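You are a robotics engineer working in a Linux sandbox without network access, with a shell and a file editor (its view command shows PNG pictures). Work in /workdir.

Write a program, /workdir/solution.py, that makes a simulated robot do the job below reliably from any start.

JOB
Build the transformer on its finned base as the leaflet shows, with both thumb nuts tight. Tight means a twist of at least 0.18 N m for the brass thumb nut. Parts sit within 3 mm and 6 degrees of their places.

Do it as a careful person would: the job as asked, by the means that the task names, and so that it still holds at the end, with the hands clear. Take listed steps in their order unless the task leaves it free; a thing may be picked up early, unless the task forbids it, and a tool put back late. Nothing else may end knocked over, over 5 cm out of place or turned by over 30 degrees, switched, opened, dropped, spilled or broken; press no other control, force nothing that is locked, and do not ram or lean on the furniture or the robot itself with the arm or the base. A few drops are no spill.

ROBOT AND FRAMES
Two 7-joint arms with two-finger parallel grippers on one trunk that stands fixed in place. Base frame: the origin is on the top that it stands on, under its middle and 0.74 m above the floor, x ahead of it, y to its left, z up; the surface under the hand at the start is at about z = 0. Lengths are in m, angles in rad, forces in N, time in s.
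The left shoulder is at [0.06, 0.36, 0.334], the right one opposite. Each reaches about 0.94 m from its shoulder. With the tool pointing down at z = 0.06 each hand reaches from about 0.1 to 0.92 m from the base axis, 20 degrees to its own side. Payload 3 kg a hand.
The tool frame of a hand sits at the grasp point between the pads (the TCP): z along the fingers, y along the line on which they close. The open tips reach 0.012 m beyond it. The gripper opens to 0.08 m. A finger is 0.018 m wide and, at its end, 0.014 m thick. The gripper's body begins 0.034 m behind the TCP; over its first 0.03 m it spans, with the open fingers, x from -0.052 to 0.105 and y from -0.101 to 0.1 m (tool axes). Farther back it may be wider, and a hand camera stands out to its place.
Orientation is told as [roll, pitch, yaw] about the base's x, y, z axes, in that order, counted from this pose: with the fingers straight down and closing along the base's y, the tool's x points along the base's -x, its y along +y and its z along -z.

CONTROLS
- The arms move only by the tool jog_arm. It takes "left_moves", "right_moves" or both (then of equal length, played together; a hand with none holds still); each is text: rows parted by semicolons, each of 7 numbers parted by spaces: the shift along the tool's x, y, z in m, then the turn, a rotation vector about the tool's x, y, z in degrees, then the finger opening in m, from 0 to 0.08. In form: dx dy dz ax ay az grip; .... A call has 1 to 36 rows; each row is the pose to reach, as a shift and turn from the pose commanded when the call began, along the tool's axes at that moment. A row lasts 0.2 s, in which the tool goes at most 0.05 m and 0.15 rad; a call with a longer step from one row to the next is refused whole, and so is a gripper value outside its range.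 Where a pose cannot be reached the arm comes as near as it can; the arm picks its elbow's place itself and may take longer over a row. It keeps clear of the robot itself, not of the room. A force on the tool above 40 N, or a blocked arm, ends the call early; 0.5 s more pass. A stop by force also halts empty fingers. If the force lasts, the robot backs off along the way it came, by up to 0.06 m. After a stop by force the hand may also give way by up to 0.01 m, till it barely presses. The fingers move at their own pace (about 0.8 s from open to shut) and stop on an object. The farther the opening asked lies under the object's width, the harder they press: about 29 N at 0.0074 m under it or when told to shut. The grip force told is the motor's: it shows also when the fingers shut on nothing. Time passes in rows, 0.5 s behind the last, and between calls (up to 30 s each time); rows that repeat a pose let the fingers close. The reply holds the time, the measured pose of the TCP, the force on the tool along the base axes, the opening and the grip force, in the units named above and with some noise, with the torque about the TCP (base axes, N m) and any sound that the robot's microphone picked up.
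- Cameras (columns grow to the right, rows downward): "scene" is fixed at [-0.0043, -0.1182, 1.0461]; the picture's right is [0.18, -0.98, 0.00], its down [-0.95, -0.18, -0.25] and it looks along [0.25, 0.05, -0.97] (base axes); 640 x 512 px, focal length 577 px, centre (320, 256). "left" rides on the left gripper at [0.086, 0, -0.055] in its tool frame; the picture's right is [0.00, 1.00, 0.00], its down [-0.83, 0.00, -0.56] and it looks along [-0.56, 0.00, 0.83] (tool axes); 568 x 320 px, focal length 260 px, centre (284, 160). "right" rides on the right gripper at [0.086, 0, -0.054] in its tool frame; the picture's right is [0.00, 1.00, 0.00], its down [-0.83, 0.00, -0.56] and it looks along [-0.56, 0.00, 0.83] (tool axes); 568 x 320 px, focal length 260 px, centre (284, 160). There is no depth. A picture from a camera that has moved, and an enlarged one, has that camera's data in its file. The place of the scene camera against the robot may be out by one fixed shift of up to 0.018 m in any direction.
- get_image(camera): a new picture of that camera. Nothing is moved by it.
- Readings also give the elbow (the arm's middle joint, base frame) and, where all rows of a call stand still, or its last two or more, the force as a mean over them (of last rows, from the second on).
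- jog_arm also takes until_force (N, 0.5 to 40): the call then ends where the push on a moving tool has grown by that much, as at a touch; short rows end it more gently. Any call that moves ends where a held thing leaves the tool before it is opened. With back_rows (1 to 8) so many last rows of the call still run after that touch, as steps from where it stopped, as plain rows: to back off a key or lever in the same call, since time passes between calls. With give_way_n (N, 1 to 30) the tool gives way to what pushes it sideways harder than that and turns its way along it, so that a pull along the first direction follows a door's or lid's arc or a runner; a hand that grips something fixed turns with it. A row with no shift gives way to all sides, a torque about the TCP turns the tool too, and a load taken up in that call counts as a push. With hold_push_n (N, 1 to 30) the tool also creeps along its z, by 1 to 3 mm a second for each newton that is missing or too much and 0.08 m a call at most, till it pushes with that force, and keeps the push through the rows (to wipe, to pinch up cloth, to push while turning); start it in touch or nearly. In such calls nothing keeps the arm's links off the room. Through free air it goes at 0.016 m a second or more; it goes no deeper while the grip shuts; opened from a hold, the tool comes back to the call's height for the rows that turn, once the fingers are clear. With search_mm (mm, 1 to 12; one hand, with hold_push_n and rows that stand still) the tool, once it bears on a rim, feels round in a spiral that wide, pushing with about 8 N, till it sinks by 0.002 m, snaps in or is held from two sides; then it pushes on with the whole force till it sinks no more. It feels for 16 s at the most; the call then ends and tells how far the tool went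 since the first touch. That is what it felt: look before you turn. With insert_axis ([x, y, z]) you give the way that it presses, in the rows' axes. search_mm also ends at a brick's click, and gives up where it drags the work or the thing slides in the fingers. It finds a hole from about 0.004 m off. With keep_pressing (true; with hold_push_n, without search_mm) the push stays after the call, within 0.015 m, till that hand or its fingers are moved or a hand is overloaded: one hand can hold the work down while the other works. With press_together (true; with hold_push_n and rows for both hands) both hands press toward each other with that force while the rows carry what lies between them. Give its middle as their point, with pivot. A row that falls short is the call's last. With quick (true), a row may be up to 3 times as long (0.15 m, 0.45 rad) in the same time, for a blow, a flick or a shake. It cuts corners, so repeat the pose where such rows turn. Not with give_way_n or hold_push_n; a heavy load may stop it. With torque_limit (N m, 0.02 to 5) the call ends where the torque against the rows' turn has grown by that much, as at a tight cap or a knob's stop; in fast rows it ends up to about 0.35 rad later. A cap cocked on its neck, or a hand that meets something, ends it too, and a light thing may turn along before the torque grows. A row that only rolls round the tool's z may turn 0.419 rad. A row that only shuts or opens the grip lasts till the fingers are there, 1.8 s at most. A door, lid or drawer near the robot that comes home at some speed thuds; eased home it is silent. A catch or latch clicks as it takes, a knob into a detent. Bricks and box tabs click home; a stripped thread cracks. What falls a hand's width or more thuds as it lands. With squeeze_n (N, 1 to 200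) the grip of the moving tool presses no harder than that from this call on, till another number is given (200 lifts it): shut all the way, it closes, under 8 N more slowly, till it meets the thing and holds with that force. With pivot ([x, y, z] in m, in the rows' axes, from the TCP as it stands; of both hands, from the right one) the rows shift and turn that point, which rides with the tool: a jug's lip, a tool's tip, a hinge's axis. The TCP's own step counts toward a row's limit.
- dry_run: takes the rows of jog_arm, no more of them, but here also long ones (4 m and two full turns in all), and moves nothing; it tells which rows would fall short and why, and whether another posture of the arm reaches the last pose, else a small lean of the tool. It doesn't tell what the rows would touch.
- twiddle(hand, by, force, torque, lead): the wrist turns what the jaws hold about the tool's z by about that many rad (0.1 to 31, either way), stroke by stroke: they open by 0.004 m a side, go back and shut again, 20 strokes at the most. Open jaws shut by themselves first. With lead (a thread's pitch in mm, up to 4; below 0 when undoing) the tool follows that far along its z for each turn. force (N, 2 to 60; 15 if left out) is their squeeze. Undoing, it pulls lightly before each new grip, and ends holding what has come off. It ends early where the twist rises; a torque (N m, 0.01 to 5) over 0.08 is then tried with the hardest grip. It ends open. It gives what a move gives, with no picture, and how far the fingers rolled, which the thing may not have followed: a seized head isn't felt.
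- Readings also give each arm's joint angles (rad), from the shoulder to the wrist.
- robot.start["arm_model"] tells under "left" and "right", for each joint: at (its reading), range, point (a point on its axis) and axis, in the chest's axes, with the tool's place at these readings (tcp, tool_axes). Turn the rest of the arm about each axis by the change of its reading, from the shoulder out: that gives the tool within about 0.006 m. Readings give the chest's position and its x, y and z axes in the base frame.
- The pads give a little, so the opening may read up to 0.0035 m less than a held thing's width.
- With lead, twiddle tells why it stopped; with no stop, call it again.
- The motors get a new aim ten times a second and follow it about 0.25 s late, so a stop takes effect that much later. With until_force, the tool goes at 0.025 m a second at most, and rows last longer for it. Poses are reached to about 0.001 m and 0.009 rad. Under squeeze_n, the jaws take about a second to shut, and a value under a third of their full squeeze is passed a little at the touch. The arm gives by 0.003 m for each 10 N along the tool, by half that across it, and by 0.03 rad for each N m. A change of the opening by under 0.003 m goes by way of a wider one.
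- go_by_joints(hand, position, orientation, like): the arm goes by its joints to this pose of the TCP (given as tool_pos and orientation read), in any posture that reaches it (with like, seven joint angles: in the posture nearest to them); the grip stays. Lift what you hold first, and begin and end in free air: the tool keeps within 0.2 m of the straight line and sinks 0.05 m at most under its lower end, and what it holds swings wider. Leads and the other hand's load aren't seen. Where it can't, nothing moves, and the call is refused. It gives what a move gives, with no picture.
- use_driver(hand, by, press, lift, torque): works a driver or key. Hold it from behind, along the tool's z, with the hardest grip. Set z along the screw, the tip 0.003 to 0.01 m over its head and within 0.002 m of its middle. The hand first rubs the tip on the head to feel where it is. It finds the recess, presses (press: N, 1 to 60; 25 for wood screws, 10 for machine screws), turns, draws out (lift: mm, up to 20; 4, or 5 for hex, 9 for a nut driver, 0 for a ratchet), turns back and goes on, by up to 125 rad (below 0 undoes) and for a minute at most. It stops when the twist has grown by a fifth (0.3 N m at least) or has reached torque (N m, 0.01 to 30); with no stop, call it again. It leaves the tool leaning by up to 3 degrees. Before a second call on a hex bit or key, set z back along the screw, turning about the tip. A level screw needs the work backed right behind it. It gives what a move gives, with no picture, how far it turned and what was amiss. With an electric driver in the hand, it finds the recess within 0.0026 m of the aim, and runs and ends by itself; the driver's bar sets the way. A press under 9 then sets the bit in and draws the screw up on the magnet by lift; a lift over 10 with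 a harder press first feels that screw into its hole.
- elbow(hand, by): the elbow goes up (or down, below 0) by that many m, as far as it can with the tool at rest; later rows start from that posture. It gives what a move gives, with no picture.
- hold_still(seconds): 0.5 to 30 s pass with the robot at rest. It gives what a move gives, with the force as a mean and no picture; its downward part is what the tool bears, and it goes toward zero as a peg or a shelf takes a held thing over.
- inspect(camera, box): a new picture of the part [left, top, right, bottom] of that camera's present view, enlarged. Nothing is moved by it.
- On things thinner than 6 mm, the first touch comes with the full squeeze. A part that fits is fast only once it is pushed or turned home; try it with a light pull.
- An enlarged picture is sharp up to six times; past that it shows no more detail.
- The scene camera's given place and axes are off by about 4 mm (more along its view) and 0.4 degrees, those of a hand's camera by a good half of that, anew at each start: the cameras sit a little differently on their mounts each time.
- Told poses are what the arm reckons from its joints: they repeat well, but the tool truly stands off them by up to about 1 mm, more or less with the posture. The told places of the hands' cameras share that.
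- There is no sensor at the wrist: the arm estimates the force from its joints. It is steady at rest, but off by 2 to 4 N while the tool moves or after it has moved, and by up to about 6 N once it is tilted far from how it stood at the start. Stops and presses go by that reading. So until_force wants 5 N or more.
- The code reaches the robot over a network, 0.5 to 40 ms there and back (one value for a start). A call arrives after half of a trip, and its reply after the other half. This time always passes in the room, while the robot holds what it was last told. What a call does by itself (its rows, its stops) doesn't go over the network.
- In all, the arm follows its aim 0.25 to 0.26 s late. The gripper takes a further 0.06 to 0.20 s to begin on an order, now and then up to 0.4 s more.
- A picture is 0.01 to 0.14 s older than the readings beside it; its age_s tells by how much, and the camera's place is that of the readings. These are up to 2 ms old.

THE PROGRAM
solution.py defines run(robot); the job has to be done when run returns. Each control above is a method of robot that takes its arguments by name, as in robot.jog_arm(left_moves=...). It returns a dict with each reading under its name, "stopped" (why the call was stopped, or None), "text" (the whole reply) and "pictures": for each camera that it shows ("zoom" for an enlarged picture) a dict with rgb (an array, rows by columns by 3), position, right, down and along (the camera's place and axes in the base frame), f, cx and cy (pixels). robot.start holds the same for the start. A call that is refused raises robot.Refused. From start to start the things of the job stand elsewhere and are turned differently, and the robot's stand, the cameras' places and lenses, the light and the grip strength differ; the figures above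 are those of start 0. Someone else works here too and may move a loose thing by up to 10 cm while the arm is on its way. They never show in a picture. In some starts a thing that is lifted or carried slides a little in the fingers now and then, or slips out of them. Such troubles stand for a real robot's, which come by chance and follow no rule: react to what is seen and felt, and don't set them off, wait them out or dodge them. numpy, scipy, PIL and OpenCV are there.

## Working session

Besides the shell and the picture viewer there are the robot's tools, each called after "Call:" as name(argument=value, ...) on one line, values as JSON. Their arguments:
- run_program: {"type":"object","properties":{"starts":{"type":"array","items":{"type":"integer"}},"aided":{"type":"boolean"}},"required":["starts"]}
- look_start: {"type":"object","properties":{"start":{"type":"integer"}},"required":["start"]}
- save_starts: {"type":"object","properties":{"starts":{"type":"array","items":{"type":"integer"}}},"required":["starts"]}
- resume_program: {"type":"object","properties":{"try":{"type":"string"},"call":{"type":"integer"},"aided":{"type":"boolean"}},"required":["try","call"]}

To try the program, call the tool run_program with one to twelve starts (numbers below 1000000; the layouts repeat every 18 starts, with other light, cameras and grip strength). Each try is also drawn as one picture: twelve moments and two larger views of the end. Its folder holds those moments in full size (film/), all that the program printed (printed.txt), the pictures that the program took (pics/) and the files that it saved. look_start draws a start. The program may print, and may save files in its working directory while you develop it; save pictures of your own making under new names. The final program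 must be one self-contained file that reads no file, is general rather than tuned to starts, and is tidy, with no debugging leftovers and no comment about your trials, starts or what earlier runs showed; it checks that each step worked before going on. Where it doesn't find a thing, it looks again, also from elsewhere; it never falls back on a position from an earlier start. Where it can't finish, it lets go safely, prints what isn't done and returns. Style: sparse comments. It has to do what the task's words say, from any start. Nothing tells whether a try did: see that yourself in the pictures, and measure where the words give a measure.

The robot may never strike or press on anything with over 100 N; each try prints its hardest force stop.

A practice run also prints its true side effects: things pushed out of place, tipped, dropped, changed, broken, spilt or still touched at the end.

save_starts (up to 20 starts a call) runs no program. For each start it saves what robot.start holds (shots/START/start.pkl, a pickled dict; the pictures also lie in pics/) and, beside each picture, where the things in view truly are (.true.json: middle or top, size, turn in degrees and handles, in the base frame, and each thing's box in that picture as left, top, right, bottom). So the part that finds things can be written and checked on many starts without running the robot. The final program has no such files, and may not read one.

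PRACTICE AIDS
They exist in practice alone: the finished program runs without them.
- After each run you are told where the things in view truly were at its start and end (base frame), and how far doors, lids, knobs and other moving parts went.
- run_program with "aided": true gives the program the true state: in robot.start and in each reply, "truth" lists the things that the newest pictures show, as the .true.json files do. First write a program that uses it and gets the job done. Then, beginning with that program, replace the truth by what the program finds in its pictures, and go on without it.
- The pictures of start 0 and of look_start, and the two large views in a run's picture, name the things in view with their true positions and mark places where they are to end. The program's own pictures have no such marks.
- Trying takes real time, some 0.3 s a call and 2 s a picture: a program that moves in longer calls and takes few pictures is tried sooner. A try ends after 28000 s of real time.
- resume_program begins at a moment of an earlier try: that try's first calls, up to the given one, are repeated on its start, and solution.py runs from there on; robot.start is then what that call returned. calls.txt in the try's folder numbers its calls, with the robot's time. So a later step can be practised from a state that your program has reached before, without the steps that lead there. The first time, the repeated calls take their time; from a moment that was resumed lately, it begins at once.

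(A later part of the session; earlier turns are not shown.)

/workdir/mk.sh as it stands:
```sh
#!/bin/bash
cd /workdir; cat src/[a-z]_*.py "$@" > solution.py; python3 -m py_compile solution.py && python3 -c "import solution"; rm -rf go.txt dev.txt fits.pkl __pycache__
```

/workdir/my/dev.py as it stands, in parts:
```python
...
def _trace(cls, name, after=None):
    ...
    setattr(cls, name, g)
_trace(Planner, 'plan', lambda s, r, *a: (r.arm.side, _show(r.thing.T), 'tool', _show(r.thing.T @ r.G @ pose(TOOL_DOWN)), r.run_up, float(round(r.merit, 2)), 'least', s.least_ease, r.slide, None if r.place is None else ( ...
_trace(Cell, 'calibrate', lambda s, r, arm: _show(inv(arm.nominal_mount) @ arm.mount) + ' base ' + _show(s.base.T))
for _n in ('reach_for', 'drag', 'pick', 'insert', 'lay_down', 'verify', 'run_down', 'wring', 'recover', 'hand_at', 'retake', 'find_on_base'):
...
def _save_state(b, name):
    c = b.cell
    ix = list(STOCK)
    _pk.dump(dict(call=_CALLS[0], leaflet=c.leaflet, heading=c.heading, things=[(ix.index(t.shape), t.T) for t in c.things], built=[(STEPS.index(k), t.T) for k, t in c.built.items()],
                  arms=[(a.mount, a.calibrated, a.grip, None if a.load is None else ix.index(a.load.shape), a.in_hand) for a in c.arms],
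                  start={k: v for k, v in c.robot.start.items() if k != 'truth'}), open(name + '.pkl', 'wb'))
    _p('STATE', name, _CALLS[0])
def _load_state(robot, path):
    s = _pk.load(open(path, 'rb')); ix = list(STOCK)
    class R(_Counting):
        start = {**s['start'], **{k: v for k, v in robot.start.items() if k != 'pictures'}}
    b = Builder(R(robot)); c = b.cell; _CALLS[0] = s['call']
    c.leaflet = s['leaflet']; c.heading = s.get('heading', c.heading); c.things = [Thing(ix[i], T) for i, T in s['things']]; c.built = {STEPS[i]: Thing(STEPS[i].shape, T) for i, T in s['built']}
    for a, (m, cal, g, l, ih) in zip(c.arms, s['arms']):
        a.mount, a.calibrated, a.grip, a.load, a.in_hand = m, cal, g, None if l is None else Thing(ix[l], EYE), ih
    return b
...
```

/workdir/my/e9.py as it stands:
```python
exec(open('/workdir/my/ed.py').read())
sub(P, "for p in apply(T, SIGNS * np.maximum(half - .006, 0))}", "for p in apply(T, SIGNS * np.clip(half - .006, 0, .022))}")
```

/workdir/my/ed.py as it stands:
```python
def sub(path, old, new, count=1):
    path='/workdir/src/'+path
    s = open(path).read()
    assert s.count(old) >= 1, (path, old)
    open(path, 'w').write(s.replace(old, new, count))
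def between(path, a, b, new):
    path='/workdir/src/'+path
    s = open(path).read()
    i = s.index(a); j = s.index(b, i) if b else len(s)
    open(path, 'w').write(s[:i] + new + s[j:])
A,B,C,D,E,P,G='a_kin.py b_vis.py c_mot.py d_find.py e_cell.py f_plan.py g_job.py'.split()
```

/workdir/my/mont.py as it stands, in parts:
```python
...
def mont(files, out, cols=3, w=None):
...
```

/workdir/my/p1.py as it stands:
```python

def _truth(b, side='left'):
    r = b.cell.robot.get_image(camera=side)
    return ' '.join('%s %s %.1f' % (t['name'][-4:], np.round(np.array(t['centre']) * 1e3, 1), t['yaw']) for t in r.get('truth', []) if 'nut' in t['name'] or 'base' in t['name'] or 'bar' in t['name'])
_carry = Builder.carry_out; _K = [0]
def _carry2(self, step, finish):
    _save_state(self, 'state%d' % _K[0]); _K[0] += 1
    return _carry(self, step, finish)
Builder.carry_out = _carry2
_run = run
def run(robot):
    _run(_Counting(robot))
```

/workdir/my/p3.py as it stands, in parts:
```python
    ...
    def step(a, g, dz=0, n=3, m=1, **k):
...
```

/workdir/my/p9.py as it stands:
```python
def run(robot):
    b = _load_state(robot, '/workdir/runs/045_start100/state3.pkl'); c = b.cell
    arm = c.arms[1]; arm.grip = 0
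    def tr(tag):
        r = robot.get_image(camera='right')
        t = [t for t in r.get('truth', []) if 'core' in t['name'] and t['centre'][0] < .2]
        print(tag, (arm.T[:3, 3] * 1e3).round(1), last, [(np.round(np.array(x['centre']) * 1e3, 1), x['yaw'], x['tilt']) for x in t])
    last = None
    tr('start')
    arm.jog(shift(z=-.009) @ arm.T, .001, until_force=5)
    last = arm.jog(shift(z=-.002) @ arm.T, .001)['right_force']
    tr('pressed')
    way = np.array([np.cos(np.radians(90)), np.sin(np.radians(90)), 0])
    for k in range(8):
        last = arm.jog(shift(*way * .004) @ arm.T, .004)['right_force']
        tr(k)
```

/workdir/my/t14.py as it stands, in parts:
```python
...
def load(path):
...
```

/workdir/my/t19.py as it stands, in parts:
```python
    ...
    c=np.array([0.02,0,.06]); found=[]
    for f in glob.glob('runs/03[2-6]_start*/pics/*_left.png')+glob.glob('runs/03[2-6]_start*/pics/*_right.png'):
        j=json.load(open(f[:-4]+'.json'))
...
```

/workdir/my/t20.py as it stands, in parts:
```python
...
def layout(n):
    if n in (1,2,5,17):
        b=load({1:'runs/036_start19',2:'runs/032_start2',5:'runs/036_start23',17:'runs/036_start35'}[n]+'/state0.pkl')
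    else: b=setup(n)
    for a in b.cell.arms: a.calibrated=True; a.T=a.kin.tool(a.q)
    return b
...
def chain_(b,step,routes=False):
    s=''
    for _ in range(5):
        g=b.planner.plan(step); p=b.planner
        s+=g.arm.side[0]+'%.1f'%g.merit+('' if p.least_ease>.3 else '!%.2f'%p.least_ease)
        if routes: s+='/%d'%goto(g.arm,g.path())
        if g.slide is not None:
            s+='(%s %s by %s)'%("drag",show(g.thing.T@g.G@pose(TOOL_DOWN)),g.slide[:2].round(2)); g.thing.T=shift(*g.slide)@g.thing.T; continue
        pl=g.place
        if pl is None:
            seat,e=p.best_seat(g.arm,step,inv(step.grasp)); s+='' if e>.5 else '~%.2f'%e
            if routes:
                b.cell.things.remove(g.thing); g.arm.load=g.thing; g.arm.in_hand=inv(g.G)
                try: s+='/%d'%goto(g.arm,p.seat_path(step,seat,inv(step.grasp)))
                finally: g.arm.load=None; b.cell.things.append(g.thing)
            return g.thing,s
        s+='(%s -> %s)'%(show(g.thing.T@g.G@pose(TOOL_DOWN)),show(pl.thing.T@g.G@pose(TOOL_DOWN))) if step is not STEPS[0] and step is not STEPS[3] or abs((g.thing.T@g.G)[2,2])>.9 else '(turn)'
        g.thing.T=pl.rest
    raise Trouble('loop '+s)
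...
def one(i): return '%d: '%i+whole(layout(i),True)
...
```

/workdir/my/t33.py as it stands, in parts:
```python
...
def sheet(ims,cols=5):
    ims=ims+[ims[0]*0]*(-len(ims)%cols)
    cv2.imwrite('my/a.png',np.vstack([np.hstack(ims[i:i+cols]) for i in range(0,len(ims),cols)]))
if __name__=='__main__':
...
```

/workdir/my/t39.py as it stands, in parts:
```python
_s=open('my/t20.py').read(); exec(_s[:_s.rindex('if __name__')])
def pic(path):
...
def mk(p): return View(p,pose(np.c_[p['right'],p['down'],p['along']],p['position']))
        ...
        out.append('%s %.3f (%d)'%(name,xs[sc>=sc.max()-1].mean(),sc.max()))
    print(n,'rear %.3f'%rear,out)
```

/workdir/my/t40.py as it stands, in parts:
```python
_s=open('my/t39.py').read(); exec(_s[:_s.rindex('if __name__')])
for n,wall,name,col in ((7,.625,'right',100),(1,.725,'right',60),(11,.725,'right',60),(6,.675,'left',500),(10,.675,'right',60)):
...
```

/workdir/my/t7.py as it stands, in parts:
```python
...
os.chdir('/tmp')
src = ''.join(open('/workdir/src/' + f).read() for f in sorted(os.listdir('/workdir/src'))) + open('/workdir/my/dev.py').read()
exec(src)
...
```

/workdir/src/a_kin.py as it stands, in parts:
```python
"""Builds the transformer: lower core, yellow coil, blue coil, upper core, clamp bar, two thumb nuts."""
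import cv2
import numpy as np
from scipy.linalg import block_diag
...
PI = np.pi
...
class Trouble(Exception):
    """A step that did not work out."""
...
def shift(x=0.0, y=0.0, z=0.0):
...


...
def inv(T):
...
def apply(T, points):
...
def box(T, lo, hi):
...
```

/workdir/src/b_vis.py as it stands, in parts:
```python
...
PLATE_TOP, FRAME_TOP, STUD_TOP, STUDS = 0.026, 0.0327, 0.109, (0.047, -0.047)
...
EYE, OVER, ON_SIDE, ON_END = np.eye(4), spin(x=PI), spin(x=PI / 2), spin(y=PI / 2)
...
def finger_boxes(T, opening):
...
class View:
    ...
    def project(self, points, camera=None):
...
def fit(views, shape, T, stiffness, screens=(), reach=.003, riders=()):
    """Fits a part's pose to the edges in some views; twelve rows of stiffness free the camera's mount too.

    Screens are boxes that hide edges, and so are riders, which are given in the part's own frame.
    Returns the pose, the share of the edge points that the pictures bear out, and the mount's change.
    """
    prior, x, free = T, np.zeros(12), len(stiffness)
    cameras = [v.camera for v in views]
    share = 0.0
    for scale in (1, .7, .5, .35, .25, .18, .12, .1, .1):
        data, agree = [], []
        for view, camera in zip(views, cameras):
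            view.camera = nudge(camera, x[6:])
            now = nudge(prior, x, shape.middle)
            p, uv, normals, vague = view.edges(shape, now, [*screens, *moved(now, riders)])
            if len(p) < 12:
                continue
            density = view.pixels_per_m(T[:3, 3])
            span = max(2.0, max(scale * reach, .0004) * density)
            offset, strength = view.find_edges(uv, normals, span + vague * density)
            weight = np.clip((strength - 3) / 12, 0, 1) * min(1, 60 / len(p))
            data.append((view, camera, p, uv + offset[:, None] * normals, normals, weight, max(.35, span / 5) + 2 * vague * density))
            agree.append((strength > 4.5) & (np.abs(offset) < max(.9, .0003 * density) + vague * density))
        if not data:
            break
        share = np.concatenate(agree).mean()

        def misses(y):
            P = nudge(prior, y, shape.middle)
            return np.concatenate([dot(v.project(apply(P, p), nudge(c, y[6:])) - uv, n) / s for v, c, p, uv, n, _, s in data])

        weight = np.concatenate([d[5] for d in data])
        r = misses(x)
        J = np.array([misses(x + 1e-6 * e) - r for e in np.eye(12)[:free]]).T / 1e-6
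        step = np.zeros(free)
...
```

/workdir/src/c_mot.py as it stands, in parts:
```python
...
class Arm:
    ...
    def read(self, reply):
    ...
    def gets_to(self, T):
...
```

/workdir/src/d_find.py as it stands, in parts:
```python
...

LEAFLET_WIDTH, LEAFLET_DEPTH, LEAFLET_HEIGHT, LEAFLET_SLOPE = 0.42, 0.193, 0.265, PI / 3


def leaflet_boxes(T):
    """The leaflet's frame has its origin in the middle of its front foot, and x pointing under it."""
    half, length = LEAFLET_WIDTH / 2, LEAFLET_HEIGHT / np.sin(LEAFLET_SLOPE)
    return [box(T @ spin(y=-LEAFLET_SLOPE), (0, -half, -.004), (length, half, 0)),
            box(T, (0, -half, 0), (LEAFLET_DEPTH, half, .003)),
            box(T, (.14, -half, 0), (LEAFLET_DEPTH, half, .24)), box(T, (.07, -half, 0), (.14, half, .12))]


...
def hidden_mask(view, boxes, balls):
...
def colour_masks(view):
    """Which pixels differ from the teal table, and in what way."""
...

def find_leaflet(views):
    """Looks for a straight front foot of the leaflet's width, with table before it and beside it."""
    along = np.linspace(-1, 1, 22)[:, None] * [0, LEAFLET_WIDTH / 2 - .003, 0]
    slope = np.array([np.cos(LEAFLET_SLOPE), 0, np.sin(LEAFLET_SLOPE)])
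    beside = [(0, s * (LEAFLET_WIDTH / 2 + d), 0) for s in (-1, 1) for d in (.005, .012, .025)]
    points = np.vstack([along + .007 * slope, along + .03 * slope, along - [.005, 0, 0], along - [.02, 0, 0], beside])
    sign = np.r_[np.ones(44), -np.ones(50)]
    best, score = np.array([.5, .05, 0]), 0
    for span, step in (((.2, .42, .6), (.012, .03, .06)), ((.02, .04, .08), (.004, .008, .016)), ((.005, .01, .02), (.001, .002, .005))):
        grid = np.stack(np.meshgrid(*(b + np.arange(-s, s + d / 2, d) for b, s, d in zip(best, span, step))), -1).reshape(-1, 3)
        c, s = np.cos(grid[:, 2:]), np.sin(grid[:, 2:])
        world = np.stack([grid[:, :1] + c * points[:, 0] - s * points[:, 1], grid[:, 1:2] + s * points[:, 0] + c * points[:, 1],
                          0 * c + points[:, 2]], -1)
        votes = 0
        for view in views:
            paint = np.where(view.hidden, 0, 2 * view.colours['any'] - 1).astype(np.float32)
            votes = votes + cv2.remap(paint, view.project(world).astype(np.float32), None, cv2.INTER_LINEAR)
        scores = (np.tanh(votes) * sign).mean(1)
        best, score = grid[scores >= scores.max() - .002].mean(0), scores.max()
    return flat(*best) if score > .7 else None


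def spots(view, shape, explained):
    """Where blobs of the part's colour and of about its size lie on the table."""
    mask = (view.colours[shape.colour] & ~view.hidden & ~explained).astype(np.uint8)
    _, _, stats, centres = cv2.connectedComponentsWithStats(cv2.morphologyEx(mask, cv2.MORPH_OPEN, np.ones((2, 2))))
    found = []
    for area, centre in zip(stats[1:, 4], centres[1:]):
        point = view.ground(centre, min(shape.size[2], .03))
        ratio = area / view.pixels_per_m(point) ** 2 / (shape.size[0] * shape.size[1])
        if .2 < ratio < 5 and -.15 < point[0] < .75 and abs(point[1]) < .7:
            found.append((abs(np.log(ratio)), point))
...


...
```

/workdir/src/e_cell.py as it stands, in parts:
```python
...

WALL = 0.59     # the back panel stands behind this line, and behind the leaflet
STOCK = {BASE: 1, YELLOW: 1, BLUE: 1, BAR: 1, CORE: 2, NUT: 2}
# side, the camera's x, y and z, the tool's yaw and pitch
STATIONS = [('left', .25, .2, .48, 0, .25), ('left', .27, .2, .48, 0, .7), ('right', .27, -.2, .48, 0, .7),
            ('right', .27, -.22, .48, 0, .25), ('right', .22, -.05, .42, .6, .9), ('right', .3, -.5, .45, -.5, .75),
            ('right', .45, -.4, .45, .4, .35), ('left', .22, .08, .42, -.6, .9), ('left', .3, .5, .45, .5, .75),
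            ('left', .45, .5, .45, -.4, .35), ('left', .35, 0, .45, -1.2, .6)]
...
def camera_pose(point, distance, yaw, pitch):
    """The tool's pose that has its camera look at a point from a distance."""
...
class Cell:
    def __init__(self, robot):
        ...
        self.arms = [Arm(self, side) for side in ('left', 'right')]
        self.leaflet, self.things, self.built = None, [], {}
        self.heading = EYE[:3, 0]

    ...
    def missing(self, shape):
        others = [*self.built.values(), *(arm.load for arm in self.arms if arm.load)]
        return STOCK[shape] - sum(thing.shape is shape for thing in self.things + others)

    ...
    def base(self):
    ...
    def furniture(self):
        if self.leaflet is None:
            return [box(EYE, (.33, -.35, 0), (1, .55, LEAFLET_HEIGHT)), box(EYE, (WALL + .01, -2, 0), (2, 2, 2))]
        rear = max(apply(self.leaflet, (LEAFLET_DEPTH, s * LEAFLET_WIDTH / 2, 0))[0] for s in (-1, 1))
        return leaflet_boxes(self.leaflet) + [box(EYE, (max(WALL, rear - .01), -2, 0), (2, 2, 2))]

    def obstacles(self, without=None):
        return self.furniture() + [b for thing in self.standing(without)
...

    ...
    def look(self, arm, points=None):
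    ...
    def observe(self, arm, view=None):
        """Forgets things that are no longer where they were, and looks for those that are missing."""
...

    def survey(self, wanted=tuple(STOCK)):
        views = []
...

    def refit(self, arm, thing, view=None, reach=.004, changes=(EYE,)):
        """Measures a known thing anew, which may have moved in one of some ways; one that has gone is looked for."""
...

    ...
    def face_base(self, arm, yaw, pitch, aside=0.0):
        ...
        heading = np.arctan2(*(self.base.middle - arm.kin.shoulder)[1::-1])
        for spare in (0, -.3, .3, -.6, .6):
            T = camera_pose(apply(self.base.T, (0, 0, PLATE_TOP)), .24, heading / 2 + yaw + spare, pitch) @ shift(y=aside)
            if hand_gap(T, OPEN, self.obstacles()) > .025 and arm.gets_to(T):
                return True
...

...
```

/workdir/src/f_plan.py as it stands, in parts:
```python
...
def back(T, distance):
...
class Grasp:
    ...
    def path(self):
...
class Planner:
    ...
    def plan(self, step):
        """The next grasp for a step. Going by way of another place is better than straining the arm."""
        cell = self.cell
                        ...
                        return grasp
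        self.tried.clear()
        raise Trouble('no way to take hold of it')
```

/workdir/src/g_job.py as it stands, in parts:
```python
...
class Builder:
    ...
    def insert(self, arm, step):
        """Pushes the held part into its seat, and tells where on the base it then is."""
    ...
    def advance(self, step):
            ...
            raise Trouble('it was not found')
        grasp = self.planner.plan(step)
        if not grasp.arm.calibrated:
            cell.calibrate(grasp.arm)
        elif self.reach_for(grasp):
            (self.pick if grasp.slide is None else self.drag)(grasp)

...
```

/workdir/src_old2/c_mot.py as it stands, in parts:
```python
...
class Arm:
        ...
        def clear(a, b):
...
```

```bash
cd /workdir && cat > my/e10.py <<'E'
exec(open('/workdir/my/ed.py').read())
sub(B,"""        if not data:
            break
""","""        if not data:
            share = 0.0
            break
""")
sub(B,"""    cameras = [v.camera for v in views]
    share = 0.0
""","""    cameras = [v.camera for v in views]
""")
sub(D,"""def find_leaflet(views):""","""def off_table(view, points):
    \"\"\"1 where a view shows something else than the table at these points, -1 where it shows the table, else 0.\"\"\"
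    paint = np.where(view.hidden, 0, 2 * view.colours['any'] - 1).astype(np.float32)
    return cv2.remap(paint, view.project(points).astype(np.float32), None, cv2.INTER_LINEAR)


def find_leaflet(views):""")
between(D,"        votes = 0\n        for view in views:\n            paint","        best, score = grid","""        scores = (np.tanh(sum(off_table(view, world) for view in views)) * sign).mean(1)
""")
sub(D,"""def spots(view, shape, explained):""","""def find_wall(views, leaflet):
    \"\"\"How far ahead the back panel stands: where the table is seen to end, and no nearer than the leaflet's back.\"\"\"
    rear = max(apply(leaflet, (LEAFLET_DEPTH, s * LEAFLET_WIDTH / 2, 0))[0] for s in (-1, 1))
    grid = np.stack(np.meshgrid(rear + np.arange(-.02, .25, .002), np.arange(-.7, .7, .01), [0], indexing='ij'), -1)[:, :, 0]
    votes = 0
    for view in views:
        view.hidden |= hidden_mask(view, leaflet_boxes(leaflet), ((), ()))
        for d in np.array([(.004, 0, 0), (.02, 0, 0)]):
            votes = votes + np.minimum(-off_table(view, grid - d), off_table(view, grid + d)).clip(0).sum(1)
    return grid[votes > .9 * votes.max(), 0, 0].mean() if votes.max() > 40 else rear + DUCT_DEPTH / 2


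def spots(view, shape, explained):""")
sub(D,"""

def leaflet_boxes(T):""","""DUCT_DEPTH, DUCT_BOTTOM = 0.028, 0.08


def leaflet_boxes(T):""")
sub(D,"0.265, PI / 3DUCT","0.265, PI / 3\nDUCT") if "PI / 3DUCT" in open('/workdir/src/'+D).read() else None
sub(E,"""WALL = 0.59     # the back panel stands behind this line, and behind the leaflet
""","")
sub(E,"""        self.leaflet, self.things, self.built = None, [], {}
""","""        self.leaflet, self.wall, self.things, self.built = None, None, [], {}
        self.stock = dict(STOCK)
""")
sub(E,"return STOCK[shape] - sum(","return self.stock[shape] - sum(")
between(E,"        if self.leaflet is None:\n            return [box(EYE, (.33","    def obstacles","""        if self.leaflet is None:
            return [box(EYE, (.33, -.35, 0), (1, .55, LEAFLET_HEIGHT)), box(EYE, (.6, -2, 0), (2, 2, 2))]
        panel = [box(shift(self.wall), (-x, -2, z), (2, 2, 2)) for x, z in ((.003, -1), (DUCT_DEPTH, DUCT_BOTTOM))]
        return leaflet_boxes(self.leaflet) + panel

""")
between(E,"    def survey(self","    def refit(","""    def stations(self):
        \"\"\"Takes a hand's camera to one viewpoint after another, beginning with the arm that is at work.\"\"\"
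        arms = {arm.side: arm for arm in self.arms}
        first = STATIONS[:4] if self.leaflet is None else sorted(STATIONS[:4], key=lambda s: not arms[s[0]].busy)
        for side, x, y, z, yaw, pitch in first + STATIONS[4:] + STATIONS[:4]:
            if arms[side].gets_to(camera_pose(np.array([x, y, z]), 0, yaw, pitch)):
                yield arms[side]

    def explore(self):
        \"\"\"Finds the leaflet and the back panel, which the arms have to keep off.\"\"\"
        ahead, views = [self.look(arm) for arm in self.arms], []
        for arm in self.stations():
            views.append(self.look(arm))
            self.leaflet = find_leaflet(views)
            if self.leaflet is not None:
                self.wall = find_wall(ahead + views, self.leaflet)
                return self.observe(arm)
        raise Trouble('the leaflet was not found')

    def survey(self, wanted=tuple(STOCK)):
        stations = self.stations()
        while any(self.missing(shape) > 0 for shape in wanted) and (arm := next(stations, None)):
            self.observe(arm)

    def seek_another(self, shape):
        \"\"\"Looks for one more of a kind, in case something else was mistaken for it.\"\"\"
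        self.stock[shape] += 1
        self.survey((shape,))
        self.stock[shape] -= 1

""")
sub(E,"""        for spare in (0, -.3, .3, -.6, .6):
            T = camera_pose(apply(self.base.T, (0, 0, PLATE_TOP)), .24, heading / 2 + yaw + spare, pitch) @ shift(y=aside)
""","""        for lean, spare in product((0, .35, -.35), (0, -.3, .3, -.6, .6)):
            T = camera_pose(apply(self.base.T, (0, 0, PLATE_TOP)), .24, heading / 2 + yaw + spare, pitch + lean) @ shift(y=aside)
""")
sub(A,"import cv2\n","from itertools import product\n\nimport cv2\n")
E
python3 my/e10.py; sed -n 1,14p src/d_find.py; python3 --version; grep -n "survey" src/*.py my/dev.py
```

```text
# ---------------------------------------------------------------- finding things on the table

LEAFLET_WIDTH, LEAFLET_DEPTH, LEAFLET_HEIGHT, LEAFLET_SLOPE = 0.42, 0.193, 0.265, PI / 3
DUCT_DEPTH, DUCT_BOTTOM = 0.028, 0.08


def leaflet_boxes(T):
    """The leaflet's frame has its origin in the middle of its front foot, and x pointing under it."""
    half, length = LEAFLET_WIDTH / 2, LEAFLET_HEIGHT / np.sin(LEAFLET_SLOPE)
    return [box(T @ spin(y=-LEAFLET_SLOPE), (0, -half, -.004), (length, half, 0)),
            box(T, (0, -half, 0), (LEAFLET_DEPTH, half, .003)),
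            box(T, (.14, -half, 0), (LEAFLET_DEPTH, half, .24)), box(T, (.07, -half, 0), (.14, half, .12))]
Python 3.13.15
src/e_cell.py:140:    def survey(self, wanted=tuple(STOCK)):
src/e_cell.py:148:        self.survey((shape,))
src/g_job.py:356:        cell.survey((step.shape,))
src/g_job.py:392:                cell.survey((BASE,))
src/g_job.py:406:        self.cell.survey()
```

```bash
cd /workdir && cat > my/e11.py <<'E'
exec(open('/workdir/my/ed.py').read())
between(E,"    def explore(self","    def refit(","""    def explore(self, stations):
        \"\"\"Finds the leaflet and the back panel, which the arms have to keep off.\"\"\"
        ahead, views = [self.look(arm) for arm in self.arms], []
        for arm in stations:
            views.append(self.look(arm))
            self.leaflet = find_leaflet(views)
            if self.leaflet is not None:
                self.wall = find_wall(ahead + views, self.leaflet)
                return self.observe(arm)
        raise Trouble('the leaflet was not found')

    def survey(self, wanted=tuple(STOCK), spare=0):
        \"\"\"Looks round till all things of some kinds are known, and a spare one if something else may have been taken for one.\"\"\"
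        self.stock = {shape: count + spare * (shape in wanted) for shape, count in STOCK.items()}
        stations = self.stations()
        if self.leaflet is None:
            self.explore(stations)
        while any(self.missing(shape) > 0 for shape in wanted) and (arm := next(stations, None)):
            self.observe(arm)

""")
sub(E,"self.stock = dict(STOCK)\n        self.heading = EYE[:3, 0]","self.stock, self.heading = STOCK, EYE[:3, 0]")
sub(G,"""        grasp = self.planner.plan(step)
        if not grasp.arm.calibrated:""","""        grasp = self.planner.plan(step)
        if grasp is None:
            cell.survey((step.shape,), spare=1)
            raise Trouble('no way to take hold of it')
        if not grasp.arm.calibrated:""")
sub(P,"""        self.tried.clear()
        raise Trouble('no way to take hold of it')""","""        self.tried.clear()
        return None""")
sub(P,'''"""The next grasp for a step. Going''','''"""The next grasp for a step, or None. Going''')
E
python3 my/e11.py
python3 - <<'E'
import re
s=open('/workdir/my/dev.py').read()
s=s.replace("_trace(Planner, 'plan', lambda s, r, *a: (","_trace(Planner, 'plan', lambda s, r, *a: r and (")
s=s.replace("leaflet=c.leaflet, heading","leaflet=c.leaflet, wall=c.wall, heading").replace("c.leaflet = s['leaflet'];","c.leaflet = s['leaflet']; c.wall = s.get('wall', .625);")
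s=s.replace("_trace(Cell, 'calibrate'","_trace(Cell, 'explore', lambda s, r, *a: 'wall %.4f' % s.wall)\n_trace(Cell, 'calibrate'")
open('/workdir/my/dev.py','w').write(s)
s=open('/workdir/my/t20.py').read()
s=s.replace("    for a in b.cell.arms: a.calibrated=True","    b.cell.wall={0:.675,3:.625,6:.675,7:.625,10:.675}.get(n,.725)\n    for a in b.cell.arms: a.calibrated=True")
s=s.replace("g=b.planner.plan(step); p=b.planner\n","g=b.planner.plan(step); p=b.planner\n        if g is None: raise Trouble('no way')\n")
open('/workdir/my/t20.py','w').write(s)
E
cat > my/t42.py <<'E'
_s=open('my/t39.py').read(); exec(_s[:_s.rindex('if __name__')])
for d in sorted(glob.glob('runs/04[4-7]*')):
    if not os.path.exists(d+'/state0.pkl'): continue
    b=load(d+'/state0.pkl'); c=b.cell; n=int(d.split('start')[1])%18
    st=c.robot.start
    fs=sorted(glob.glob(d+'/pics/*_left.png')+glob.glob(d+'/pics/*_right.png'))[:3]
    vs=[]
    for f in fs:
        j,rgb=pic(f); j['rgb']=rgb; v=mk(j); v.colours=colour_masks(v)
        holder=v.camera@inv(c.arms[0].nominal_mount); v.screens=finger_boxes(holder,.08); v.hidden=hidden_mask(v,[],((),())); vs.append(v)
    rear=max(apply(c.leaflet, (LEAFLET_DEPTH, k * LEAFLET_WIDTH / 2, 0))[0] for k in (-1, 1))
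    true={0:.675,3:.625,6:.675,7:.625,10:.675}.get(n,.725)
    print(d[5:],n,'rear %.3f'%rear,'err',[round((find_wall(w,c.leaflet)-true)*1e3) for w in (vs,vs[:2],vs[2:])])
E
OMP_NUM_THREADS=1 python3 my/t42.py
```

```text
044_start36 0 rear 0.626 err [1, 4, -3]
044_start37 1 rear 0.695 err [1, 3, -2]
044_start38 2 rear 0.677 err [2, 2, -34]
044_start40 4 rear 0.705 err [1, 89, 1]
044_start42 6 rear 0.606 err [-4, -3, -55]
044_start44 8 rear 0.661 err [-1, -1, -50]
044_start45 9 rear 0.712 err [2, 2, 1]
044_start47 11 rear 0.634 err [2, 2, -77]
044_start49 13 rear 0.677 err [-2, -2, -34]
044_start50 14 rear 0.681 err [1, 1, -1]
044_start64 10 rear 0.634 err [2, 3, -27]
044_start79 7 rear 0.576 err [0, 3, -35]
045_start100 10 rear 0.635 err [68, 68, -26]
045_start101 11 rear 0.633 err [-2, -2, -78]
045_start102 12 rear 0.676 err [-4, -4, -35]
045_start103 13 rear 0.683 err [3, 4, -28]
045_start104 14 rear 0.683 err [3, 3, 4]
045_start105 15 rear 0.706 err [2, 2, 1]
045_start106 16 rear 0.709 err [-4, -4, -2]
045_start107 17 rear 0.727 err [2, 1, 4]
045_start108 0 rear 0.628 err [1, 3, -1]
045_start109 1 rear 0.695 err [-1, 1, -2]
045_start110 2 rear 0.674 err [4, 4, -37]
045_start49 13 rear 0.677 err [-2, -3, -34]
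047_start111 3 rear 0.608 err [-2, 0, -3]
047_start112 4 rear 0.714 err [3, 0, 6]
047_start113 5 rear 0.683 err [5, 4, 6]
047_start114 6 rear 0.610 err [1, 1, -51]
047_start115 7 rear 0.577 err [0, 0, -34]
047_start116 8 rear 0.660 err [0, 0, -51]
047_start117 9 rear 0.708 err [-1, 1, -2]
047_start118 10 rear 0.636 err [6, 6, -25]
047_start119 11 rear 0.631 err [-2, -2, -80]
047_start120 12 rear 0.679 err [2, 2, -32]
047_start125 17 rear 0.717 err [7, 6, 6]
047_start133 7 rear 0.582 err [2, 2, -29]
```

```bash
cd /workdir && cat > my/t43.py <<'E'
_s=open('my/t39.py').read(); exec(_s[:_s.rindex('if __name__')])
sys.path.insert(0,'my'); from mont import mont
ims=[]
for d in ('runs/045_start100','runs/044_start40'):
    for f in sorted(glob.glob(d+'/pics/000_left.png')+glob.glob(d+'/pics/000_right.png')):
        j,rgb=pic(f); j['rgb']=rgb; v=mk(j); m=colour_masks(v)['any']
        o=rgb[:,:,::-1].copy(); ims.append(o.copy()); o[m]=o[m]*.5+np.array([120,0,120]); ims.append(o)
mont(ims,'my/a.png',2)
E
OMP_NUM_THREADS=1 python3 my/t43.py
```

```text
(no output)
```

View /workdir/my/a.png

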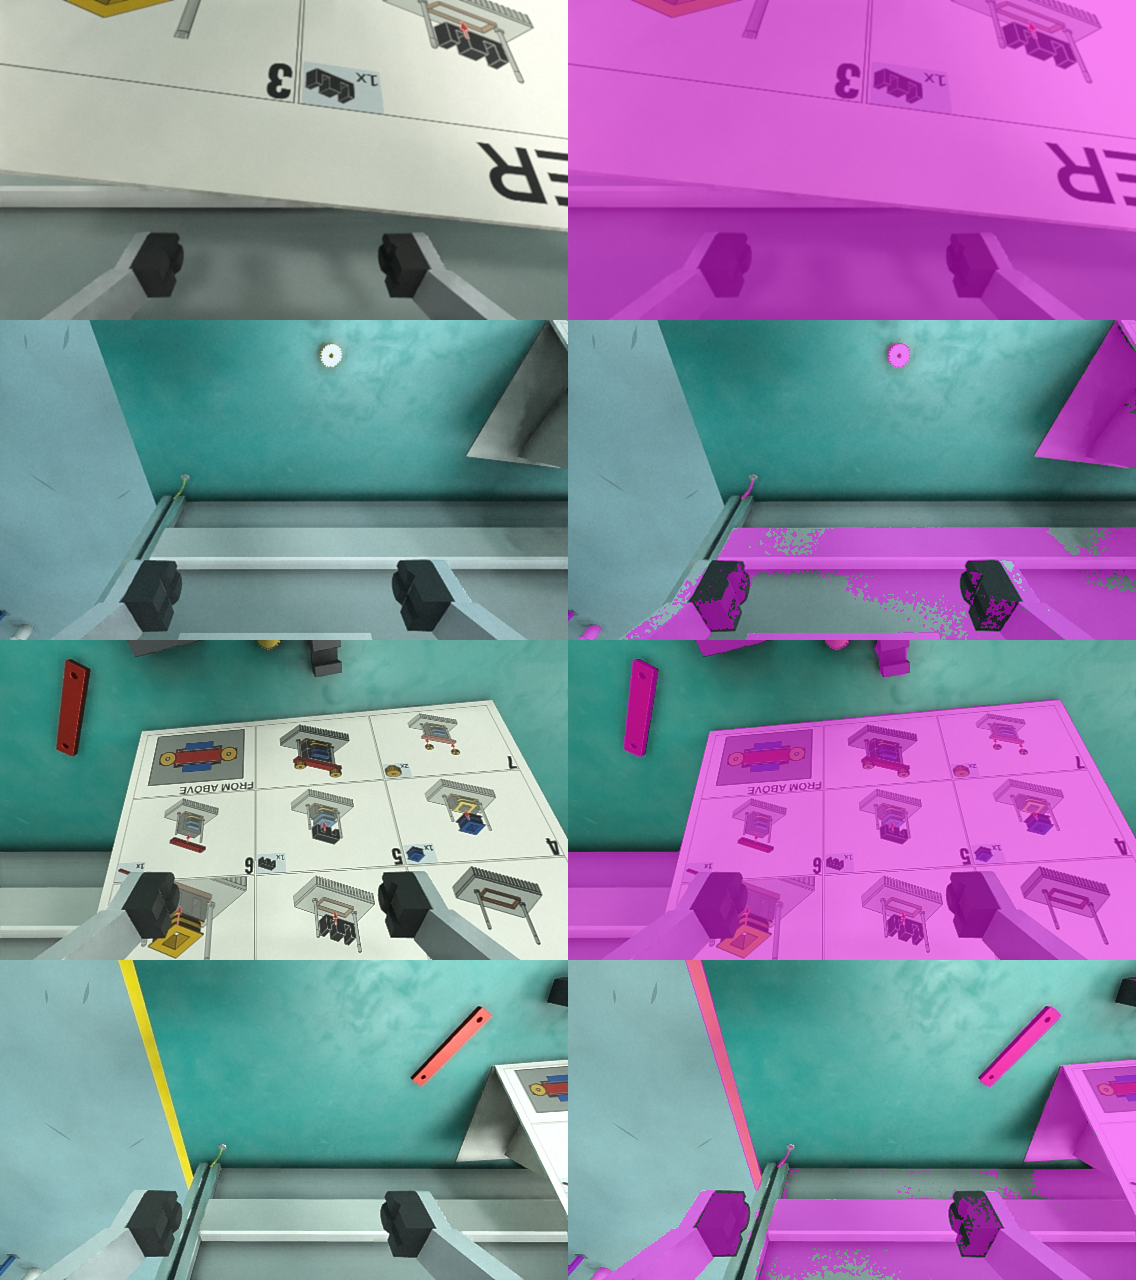

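```bash
cd /workdir && cat > my/e12.py <<'E'
exec(open('/workdir/my/ed.py').read())
between(D,"def off_table(","def find_leaflet(","""def sample(view, values, points):
    \"\"\"The values of a picture at some points of the room; NaN where the view does not show them.\"\"\"
    values = np.where(view.hidden, np.nan, values).astype(np.float32)
    return cv2.remap(values, view.project(points).astype(np.float32), None, cv2.INTER_LINEAR, borderValue=np.nan)


""")
sub(D,"""        scores = (np.tanh(sum(off_table(view, world) for view in views)) * sign).mean(1)
""","""        votes = np.nansum([sample(view, 2 * view.colours['any'] - 1, world) for view in views], 0)
        scores = (np.tanh(votes) * sign).mean(1)
""")
between(D,"    votes = 0\n    for view in views:\n        view.hidden |=","def spots(","""    votes = 0
    for view in views:
        view.hidden |= hidden_mask(view, leaflet_boxes(leaflet), ((), ()))
        red, green, _ = np.log(view.image + 8).transpose(2, 0, 1)
        for d in np.array([(.004, 0, 0), (.02, 0, 0)]):
            fall = sample(view, green - red, grid - d) - sample(view, green - red, grid + d)
            votes = votes + np.nansum(np.clip(fall * 5 - .5, 0, 1), 1)
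    return grid[np.argmax(votes > .85 * votes.max()), 0, 0] + .003 if votes.max() > 40 else rear + DUCT_DEPTH / 2


""")
E
python3 my/e12.py; OMP_NUM_THREADS=1 python3 my/t42.py | awk '{printf "%s %s %s %s %s| ", $1,$2,$6,$7,$8} NR%3==0{print ""}'
```

```text
044_start36 0 [0, 2, -4]| 044_start37 1 [1, 1, -5]| 044_start38 2 [1, 1, -34]| 
044_start40 4 [-3, -3, -1]| 044_start42 6 [-6, -6, -55]| 044_start44 8 [-1, -1, -50]| 
044_start45 9 [0, 0, 2]| 044_start47 11 [0, 0, -77]| 044_start49 13 [-5, -5, -34]| 
044_start50 14 [-1, -1, -3]| 044_start64 10 [0, 0, -27]| 044_start79 7 [2, 2, -4]| 
045_start100 10 [-3, -1, -26]| 045_start101 11 [-3, -3, -78]| 045_start102 12 [-4, -4, -35]| 
045_start103 13 [3, 3, -28]| 045_start104 14 [1, 1, 1]| 045_start105 15 [0, 0, 0]| 
045_start106 16 [-5, -5, -2]| 045_start107 17 [-1, -1, 1]| 045_start108 0 [-2, 0, -4]| 
045_start109 1 [-1, -1, -3]| 045_start110 2 [2, 2, -37]| 045_start49 13 [-5, -5, -34]| 
047_start111 3 [-4, 0, -4]| 047_start112 4 [-4, -6, 4]| 047_start113 5 [3, 3, 5]| 
047_start114 6 [0, 0, -51]| 047_start115 7 [-1, -1, -34]| 047_start116 8 [-2, -2, -51]| 
047_start117 9 [0, 2, -4]| 047_start118 10 [4, 4, -25]| 047_start119 11 [-5, -5, -80]| 
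047_start120 12 [-1, -3, 1]| 047_start125 17 [5, 5, 5]| 047_start133 7 [2, 2, -29]| 
```

```bash
cd /workdir && python3 my/mont.py my/a.png 4 400 $(for n in 2 3 5 7 8 9 10 11 12 14 16 17; do echo shots/$n/pics/000_scene.png; done)
```

```text
(no output)
```

View /workdir/my/a.png

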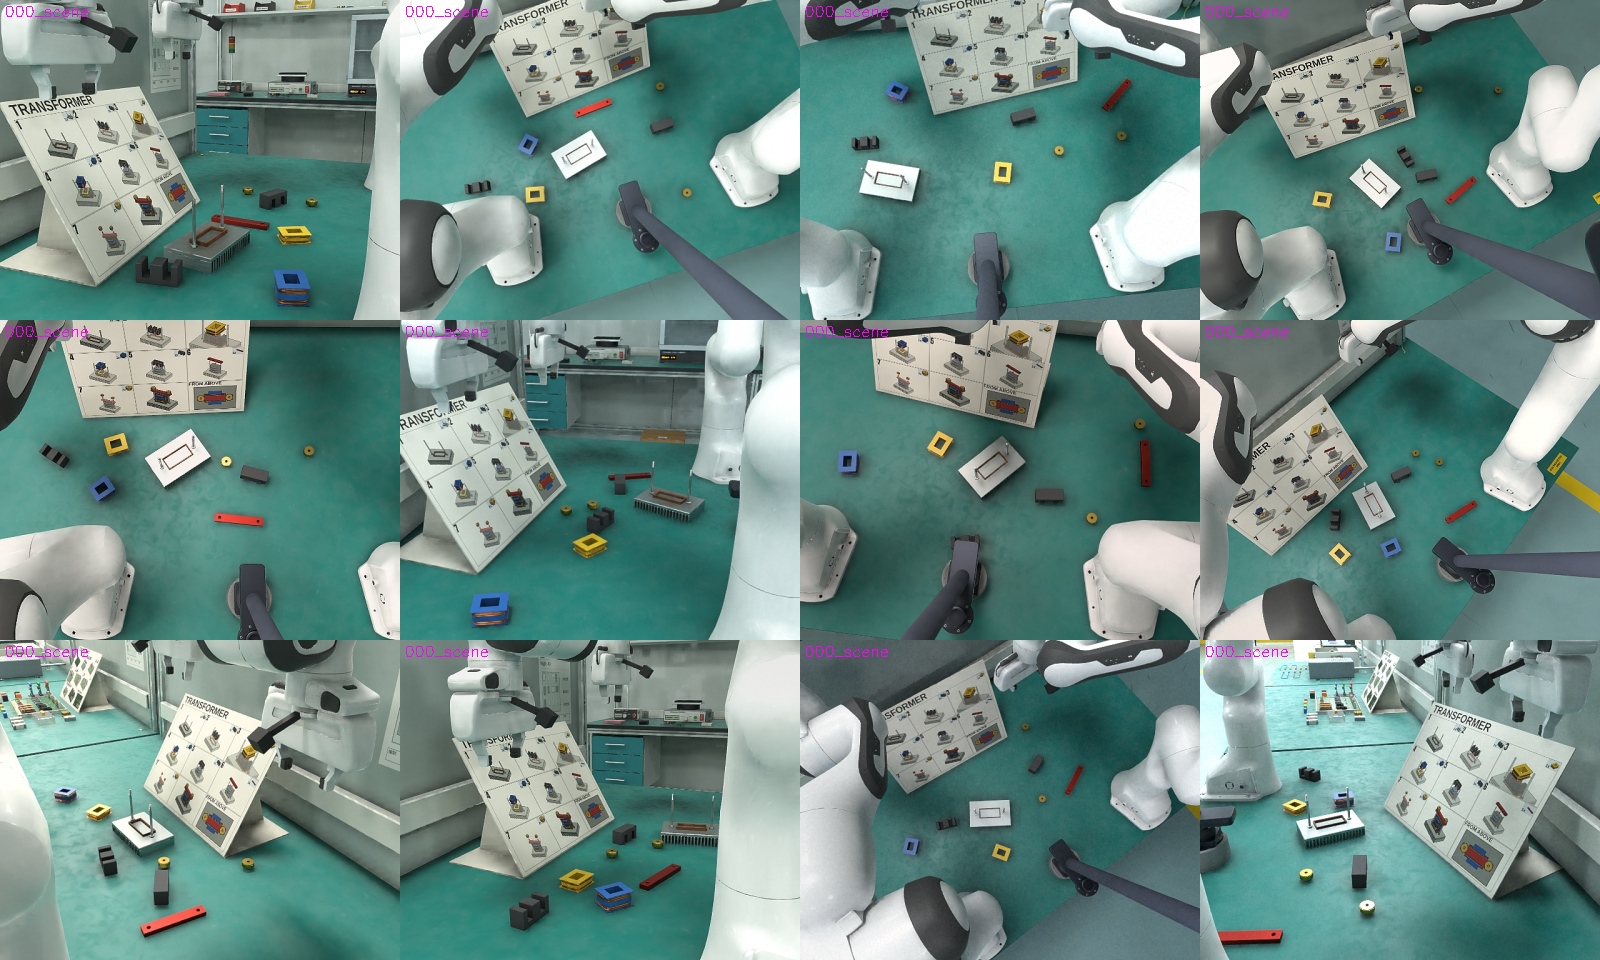

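```bash
cd /workdir && python3 - <<'E'
exec(open('/workdir/my/ed.py').read())
sub(D,"DUCT_DEPTH, DUCT_BOTTOM = 0.028, 0.08","DUCT_DEPTH, DUCT_BOTTOM = 0.03, 0.08")
sub(E,"((.003, -1), (DUCT_DEPTH","((.006, -1), (DUCT_DEPTH")
E
OMP_NUM_THREADS=1 python3 my/t20.py 2>&1 | cut -c1-420
```

```text
0: r3.1/2/3 | r2.0/2([262 293 14|0 0 140] -> [440 300 14|0 0 140])l3.3/2/2 | l3.5/1/1 | l3.5/1/1 | r1.3/1([217 -516 17|0 32 -24] -> [280 50 17|0 32 -24])l3.3/3/2 | l3.0/1/1 | l1.8/1([324 -415 16|0 -14 -126] -> [280 50 16|-0 -14 99])l3.5/2/1 16s
1: r2.0/2([189 60 23|0 0 -163] -> [280 -0 23|0 0 -163])l3.3/2/1 | l3.5/1/1 | l3.5/2/1 | l3.4/2/1 | l3.5/1/1 | l3.5/1/1 | l2.8/2/2 5s
2: r1.8/2([400 299 23|-0 0 -82] -> [320 350 23|-0 0 8])r3.5/2/1 | r3.5/1/1 | r2.0/1([209 272 17|-0 -14 109] -> [200 150 17|-0 -14 109])r3.5/1/1 | r3.5/2/3 | r1.3/2([360 31 17|-0 32 -4] -> [285 -0 17|-0 32 -4])r3.5/2/2 | r3.5/2/2 | l3.3/2/2 11s
3: l1.2/1(turn)l3.3/2/3 | r1.5!0.15/2(drag [137 236 34|0 -14 150] by [0.11 0.07])r3.2/2/2 | r3.5/1/1 | l2.0/2([215 -165 23|0 0 92] -> [440 -300 23|0 0 -43])r3.3/2/2 | r2.0!0.15/1(drag [337 62 25|0 0 30] by [-0.03 -0.03])r3.5/2/2 | l1.8/2([338 -203 14|0 0 126] -> [280 -50 14|0 0 126])r3.3/3/2 | l2.7/4/2 70s
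4: l2.7/2/2 | r1.9/1([210 54 14|0 0 176] -> [280 50 14|0 0 176])l3.3/2/1 | r2.1/2([311 280 17|0 0 -123] -> [360 100 17|0 0 -78])l3.3/2/1 | l3.1/1/1 | l1.4/2([488 -270 17|0 -26 -31] -> [280 50 17|0 -26 104])l3.5/1/1 | l3.5/1/1 | l3.5/1/2 10s
5: r3.2/2/2 | r3.3/3/2 | r2.8/1/1 | r3.5/1/1 | r3.5/1/1 | l1.8/2([285 -222 15|-0 0 -90] -> [320 -0 14|-0 0 -90])r3.3/1/2 | l1.7/2([312 -395 15|0 0 -150] -> [324 3 14|0 0 -150])r3.3/1/1 17s
6: r3.0/2/1 | r2.8/1/1 | r1.6/1([130 221 17|-0 -14 112] -> [324 340 17|-0 -14 112])r3.5/1/1 | l2.0/2([307 -179 23|0 0 90] -> [320 -100 23|0 0 135])r3.3/2/1 | l1.6/2([137 -158 14|0 0 -93] -> [320 -100 14|0 0 -48])r3.3/2/1 | r3.5/1/1 | r3.1/2/2 25s
7: r3.3/4/1 | r3.5/2/1 | r0.9!0.15/2(drag [23 109 45|-0 46 30] by [-0.04  0.01])l0.9!0.15/3([-33 106 17|0 52 147] -> [480 -300 17|0 52 -168])r3.2/3/4 | l1.9/3([141 -87 22|0 0 164] -> [280 -50 22|0 0 -16])r3.2/3/1 | l0.4/3([40 -117 14|0 0 103] -> [215 -91 14|0 0 -122])r3.3/3/2 | r1.5/2([425 -212 17|0 -26 83] -> [440 -300 17|0 -26 83])r3.5/1/3 | r1.6/2([297 -455 17|0 -26 160] -> [440 -350 17|0 -26 70])r3.5/1/2 73s
8: l3.2/1/1 | r3.3/2/1 | r2.8/1/2 | r3.5/2/2 | r1.1/2([184 17 17|0 43 84] -> [200 50 17|0 43 -6])r3.5/2/1 | r3.5/1/1 | r3.5/2/2 6s
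9: l3.3/2/1 | l3.5/1/1 | l3.5/1/1 | l3.5/1/1 | l3.5/1/1 | l3.5/1/2 | l3.5/1/1 4s
10: l1.5/2([215 -171 23|0 -26 -173] -> [355 -246 18|0 53 142])r1.5/2([360 -250 17|0 -26 142] -> [480 -254 19|-0 53 -83])r3.5/1/1 | r3.5/1/1 | r2.1/1([240 322 17|0 -14 -171] -> [280 200 17|0 -14 -171])r3.5/1/2 | r1.1!0.15/2(drag [91 10 50|0 46 30] by [-0.02  0.08])r1.3/1(turn)r1.3/2([280 200 17|0 -14 57] -> [281 247 21|0 56 -78])r3.5/1/1 | r1.5/4([328 -400 17|-0 17 3] -> [280 200 17|-0 17 3])r3.5/4/1 | r3.5/1/1 | l1.3
11: l2.9/2/1 | r3.3/2/1 | r1.9/2([175 86 17|0 -26 -115] -> [280 200 17|0 -26 -115])r3.5/2/1 | r3.4/3/2 | l3.1/2/2 | l3.5/1/1 | l3.5/2/2 12s
12: l3.3/2/1 | r3.2/2/2 | r2.1/1([244 315 17|0 -14 131] -> [280 200 17|0 -14 131])r3.5/1/2 | l3.3/2/2 | l3.5/2/2 | l3.2/1/1 | l2.7/2/3 10s
13: r3.2/1/1 | r3.5/1/2 | r3.0/1/2 | r3.5/1/1 | l0.6/2([177 -218 16|0 -14 -155] -> [364 -180 16|0 -14 -155])l3.5/1/1 | l3.5/1/2 | l3.5/2/2 7s
14: l3.2/1/1 | l3.4/1/1 | r2.1/2([294 238 17|0 0 -129] -> [440 300 17|0 0 -129])l3.3/2/2 | l3.5/1/1 | r1.6/2([244 111 14|0 0 72] -> [200 -0 14|0 0 162])l3.0/2/2 | l3.5/2/1 | l1.8/2([293 -47 16|0 -14 -79] -> [360 -0 16|0 -14 -79])l3.5/1/2 13s
15: r2.9/2/2 | r3.4/2/2 | r2.1/3([509 245 17|0 0 -60] -> [355 151 17|0 0 -15])r3.5/2/2 | r3.5/1/1 | l3.3/2/1 | l3.5/1/1 | l1.8/1([181 -249 16|0 -14 -150] -> [240 -200 16|0 -14 -150])l3.5/1/2 18s
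16: r3.3/2/1 | r3.5/1/1 | r3.5/1/1 | r3.2/1/1 | l1.2/2([204 -211 17|-0 -26 -65] -> [318 -195 17|-0 -26 -65])l3.3/2/2 | l3.5/2/3 | l2.0/1([218 -78 14|0 0 -139] -> [360 -50 14|0 0 -139])r3.3/2/1 10s
17: l1.5/1(turn)l3.5/1/2 | r1.8/2([176 195 15|0 0 133] -> [280 350 14|0 0 -92])r3.5/2/2 | r3.5/1/1 | r3.4/4/2 | r1.4!0.15/2(drag [161 -259 28|0 46 30] by [0.11 0.08])l3.2/2/2 | l3.5/2/1 | l3.4/1/2 57s
```

```bash
cd /workdir && ./mk.sh my/dev.py my/p1.py
```

```text
(no output)
```

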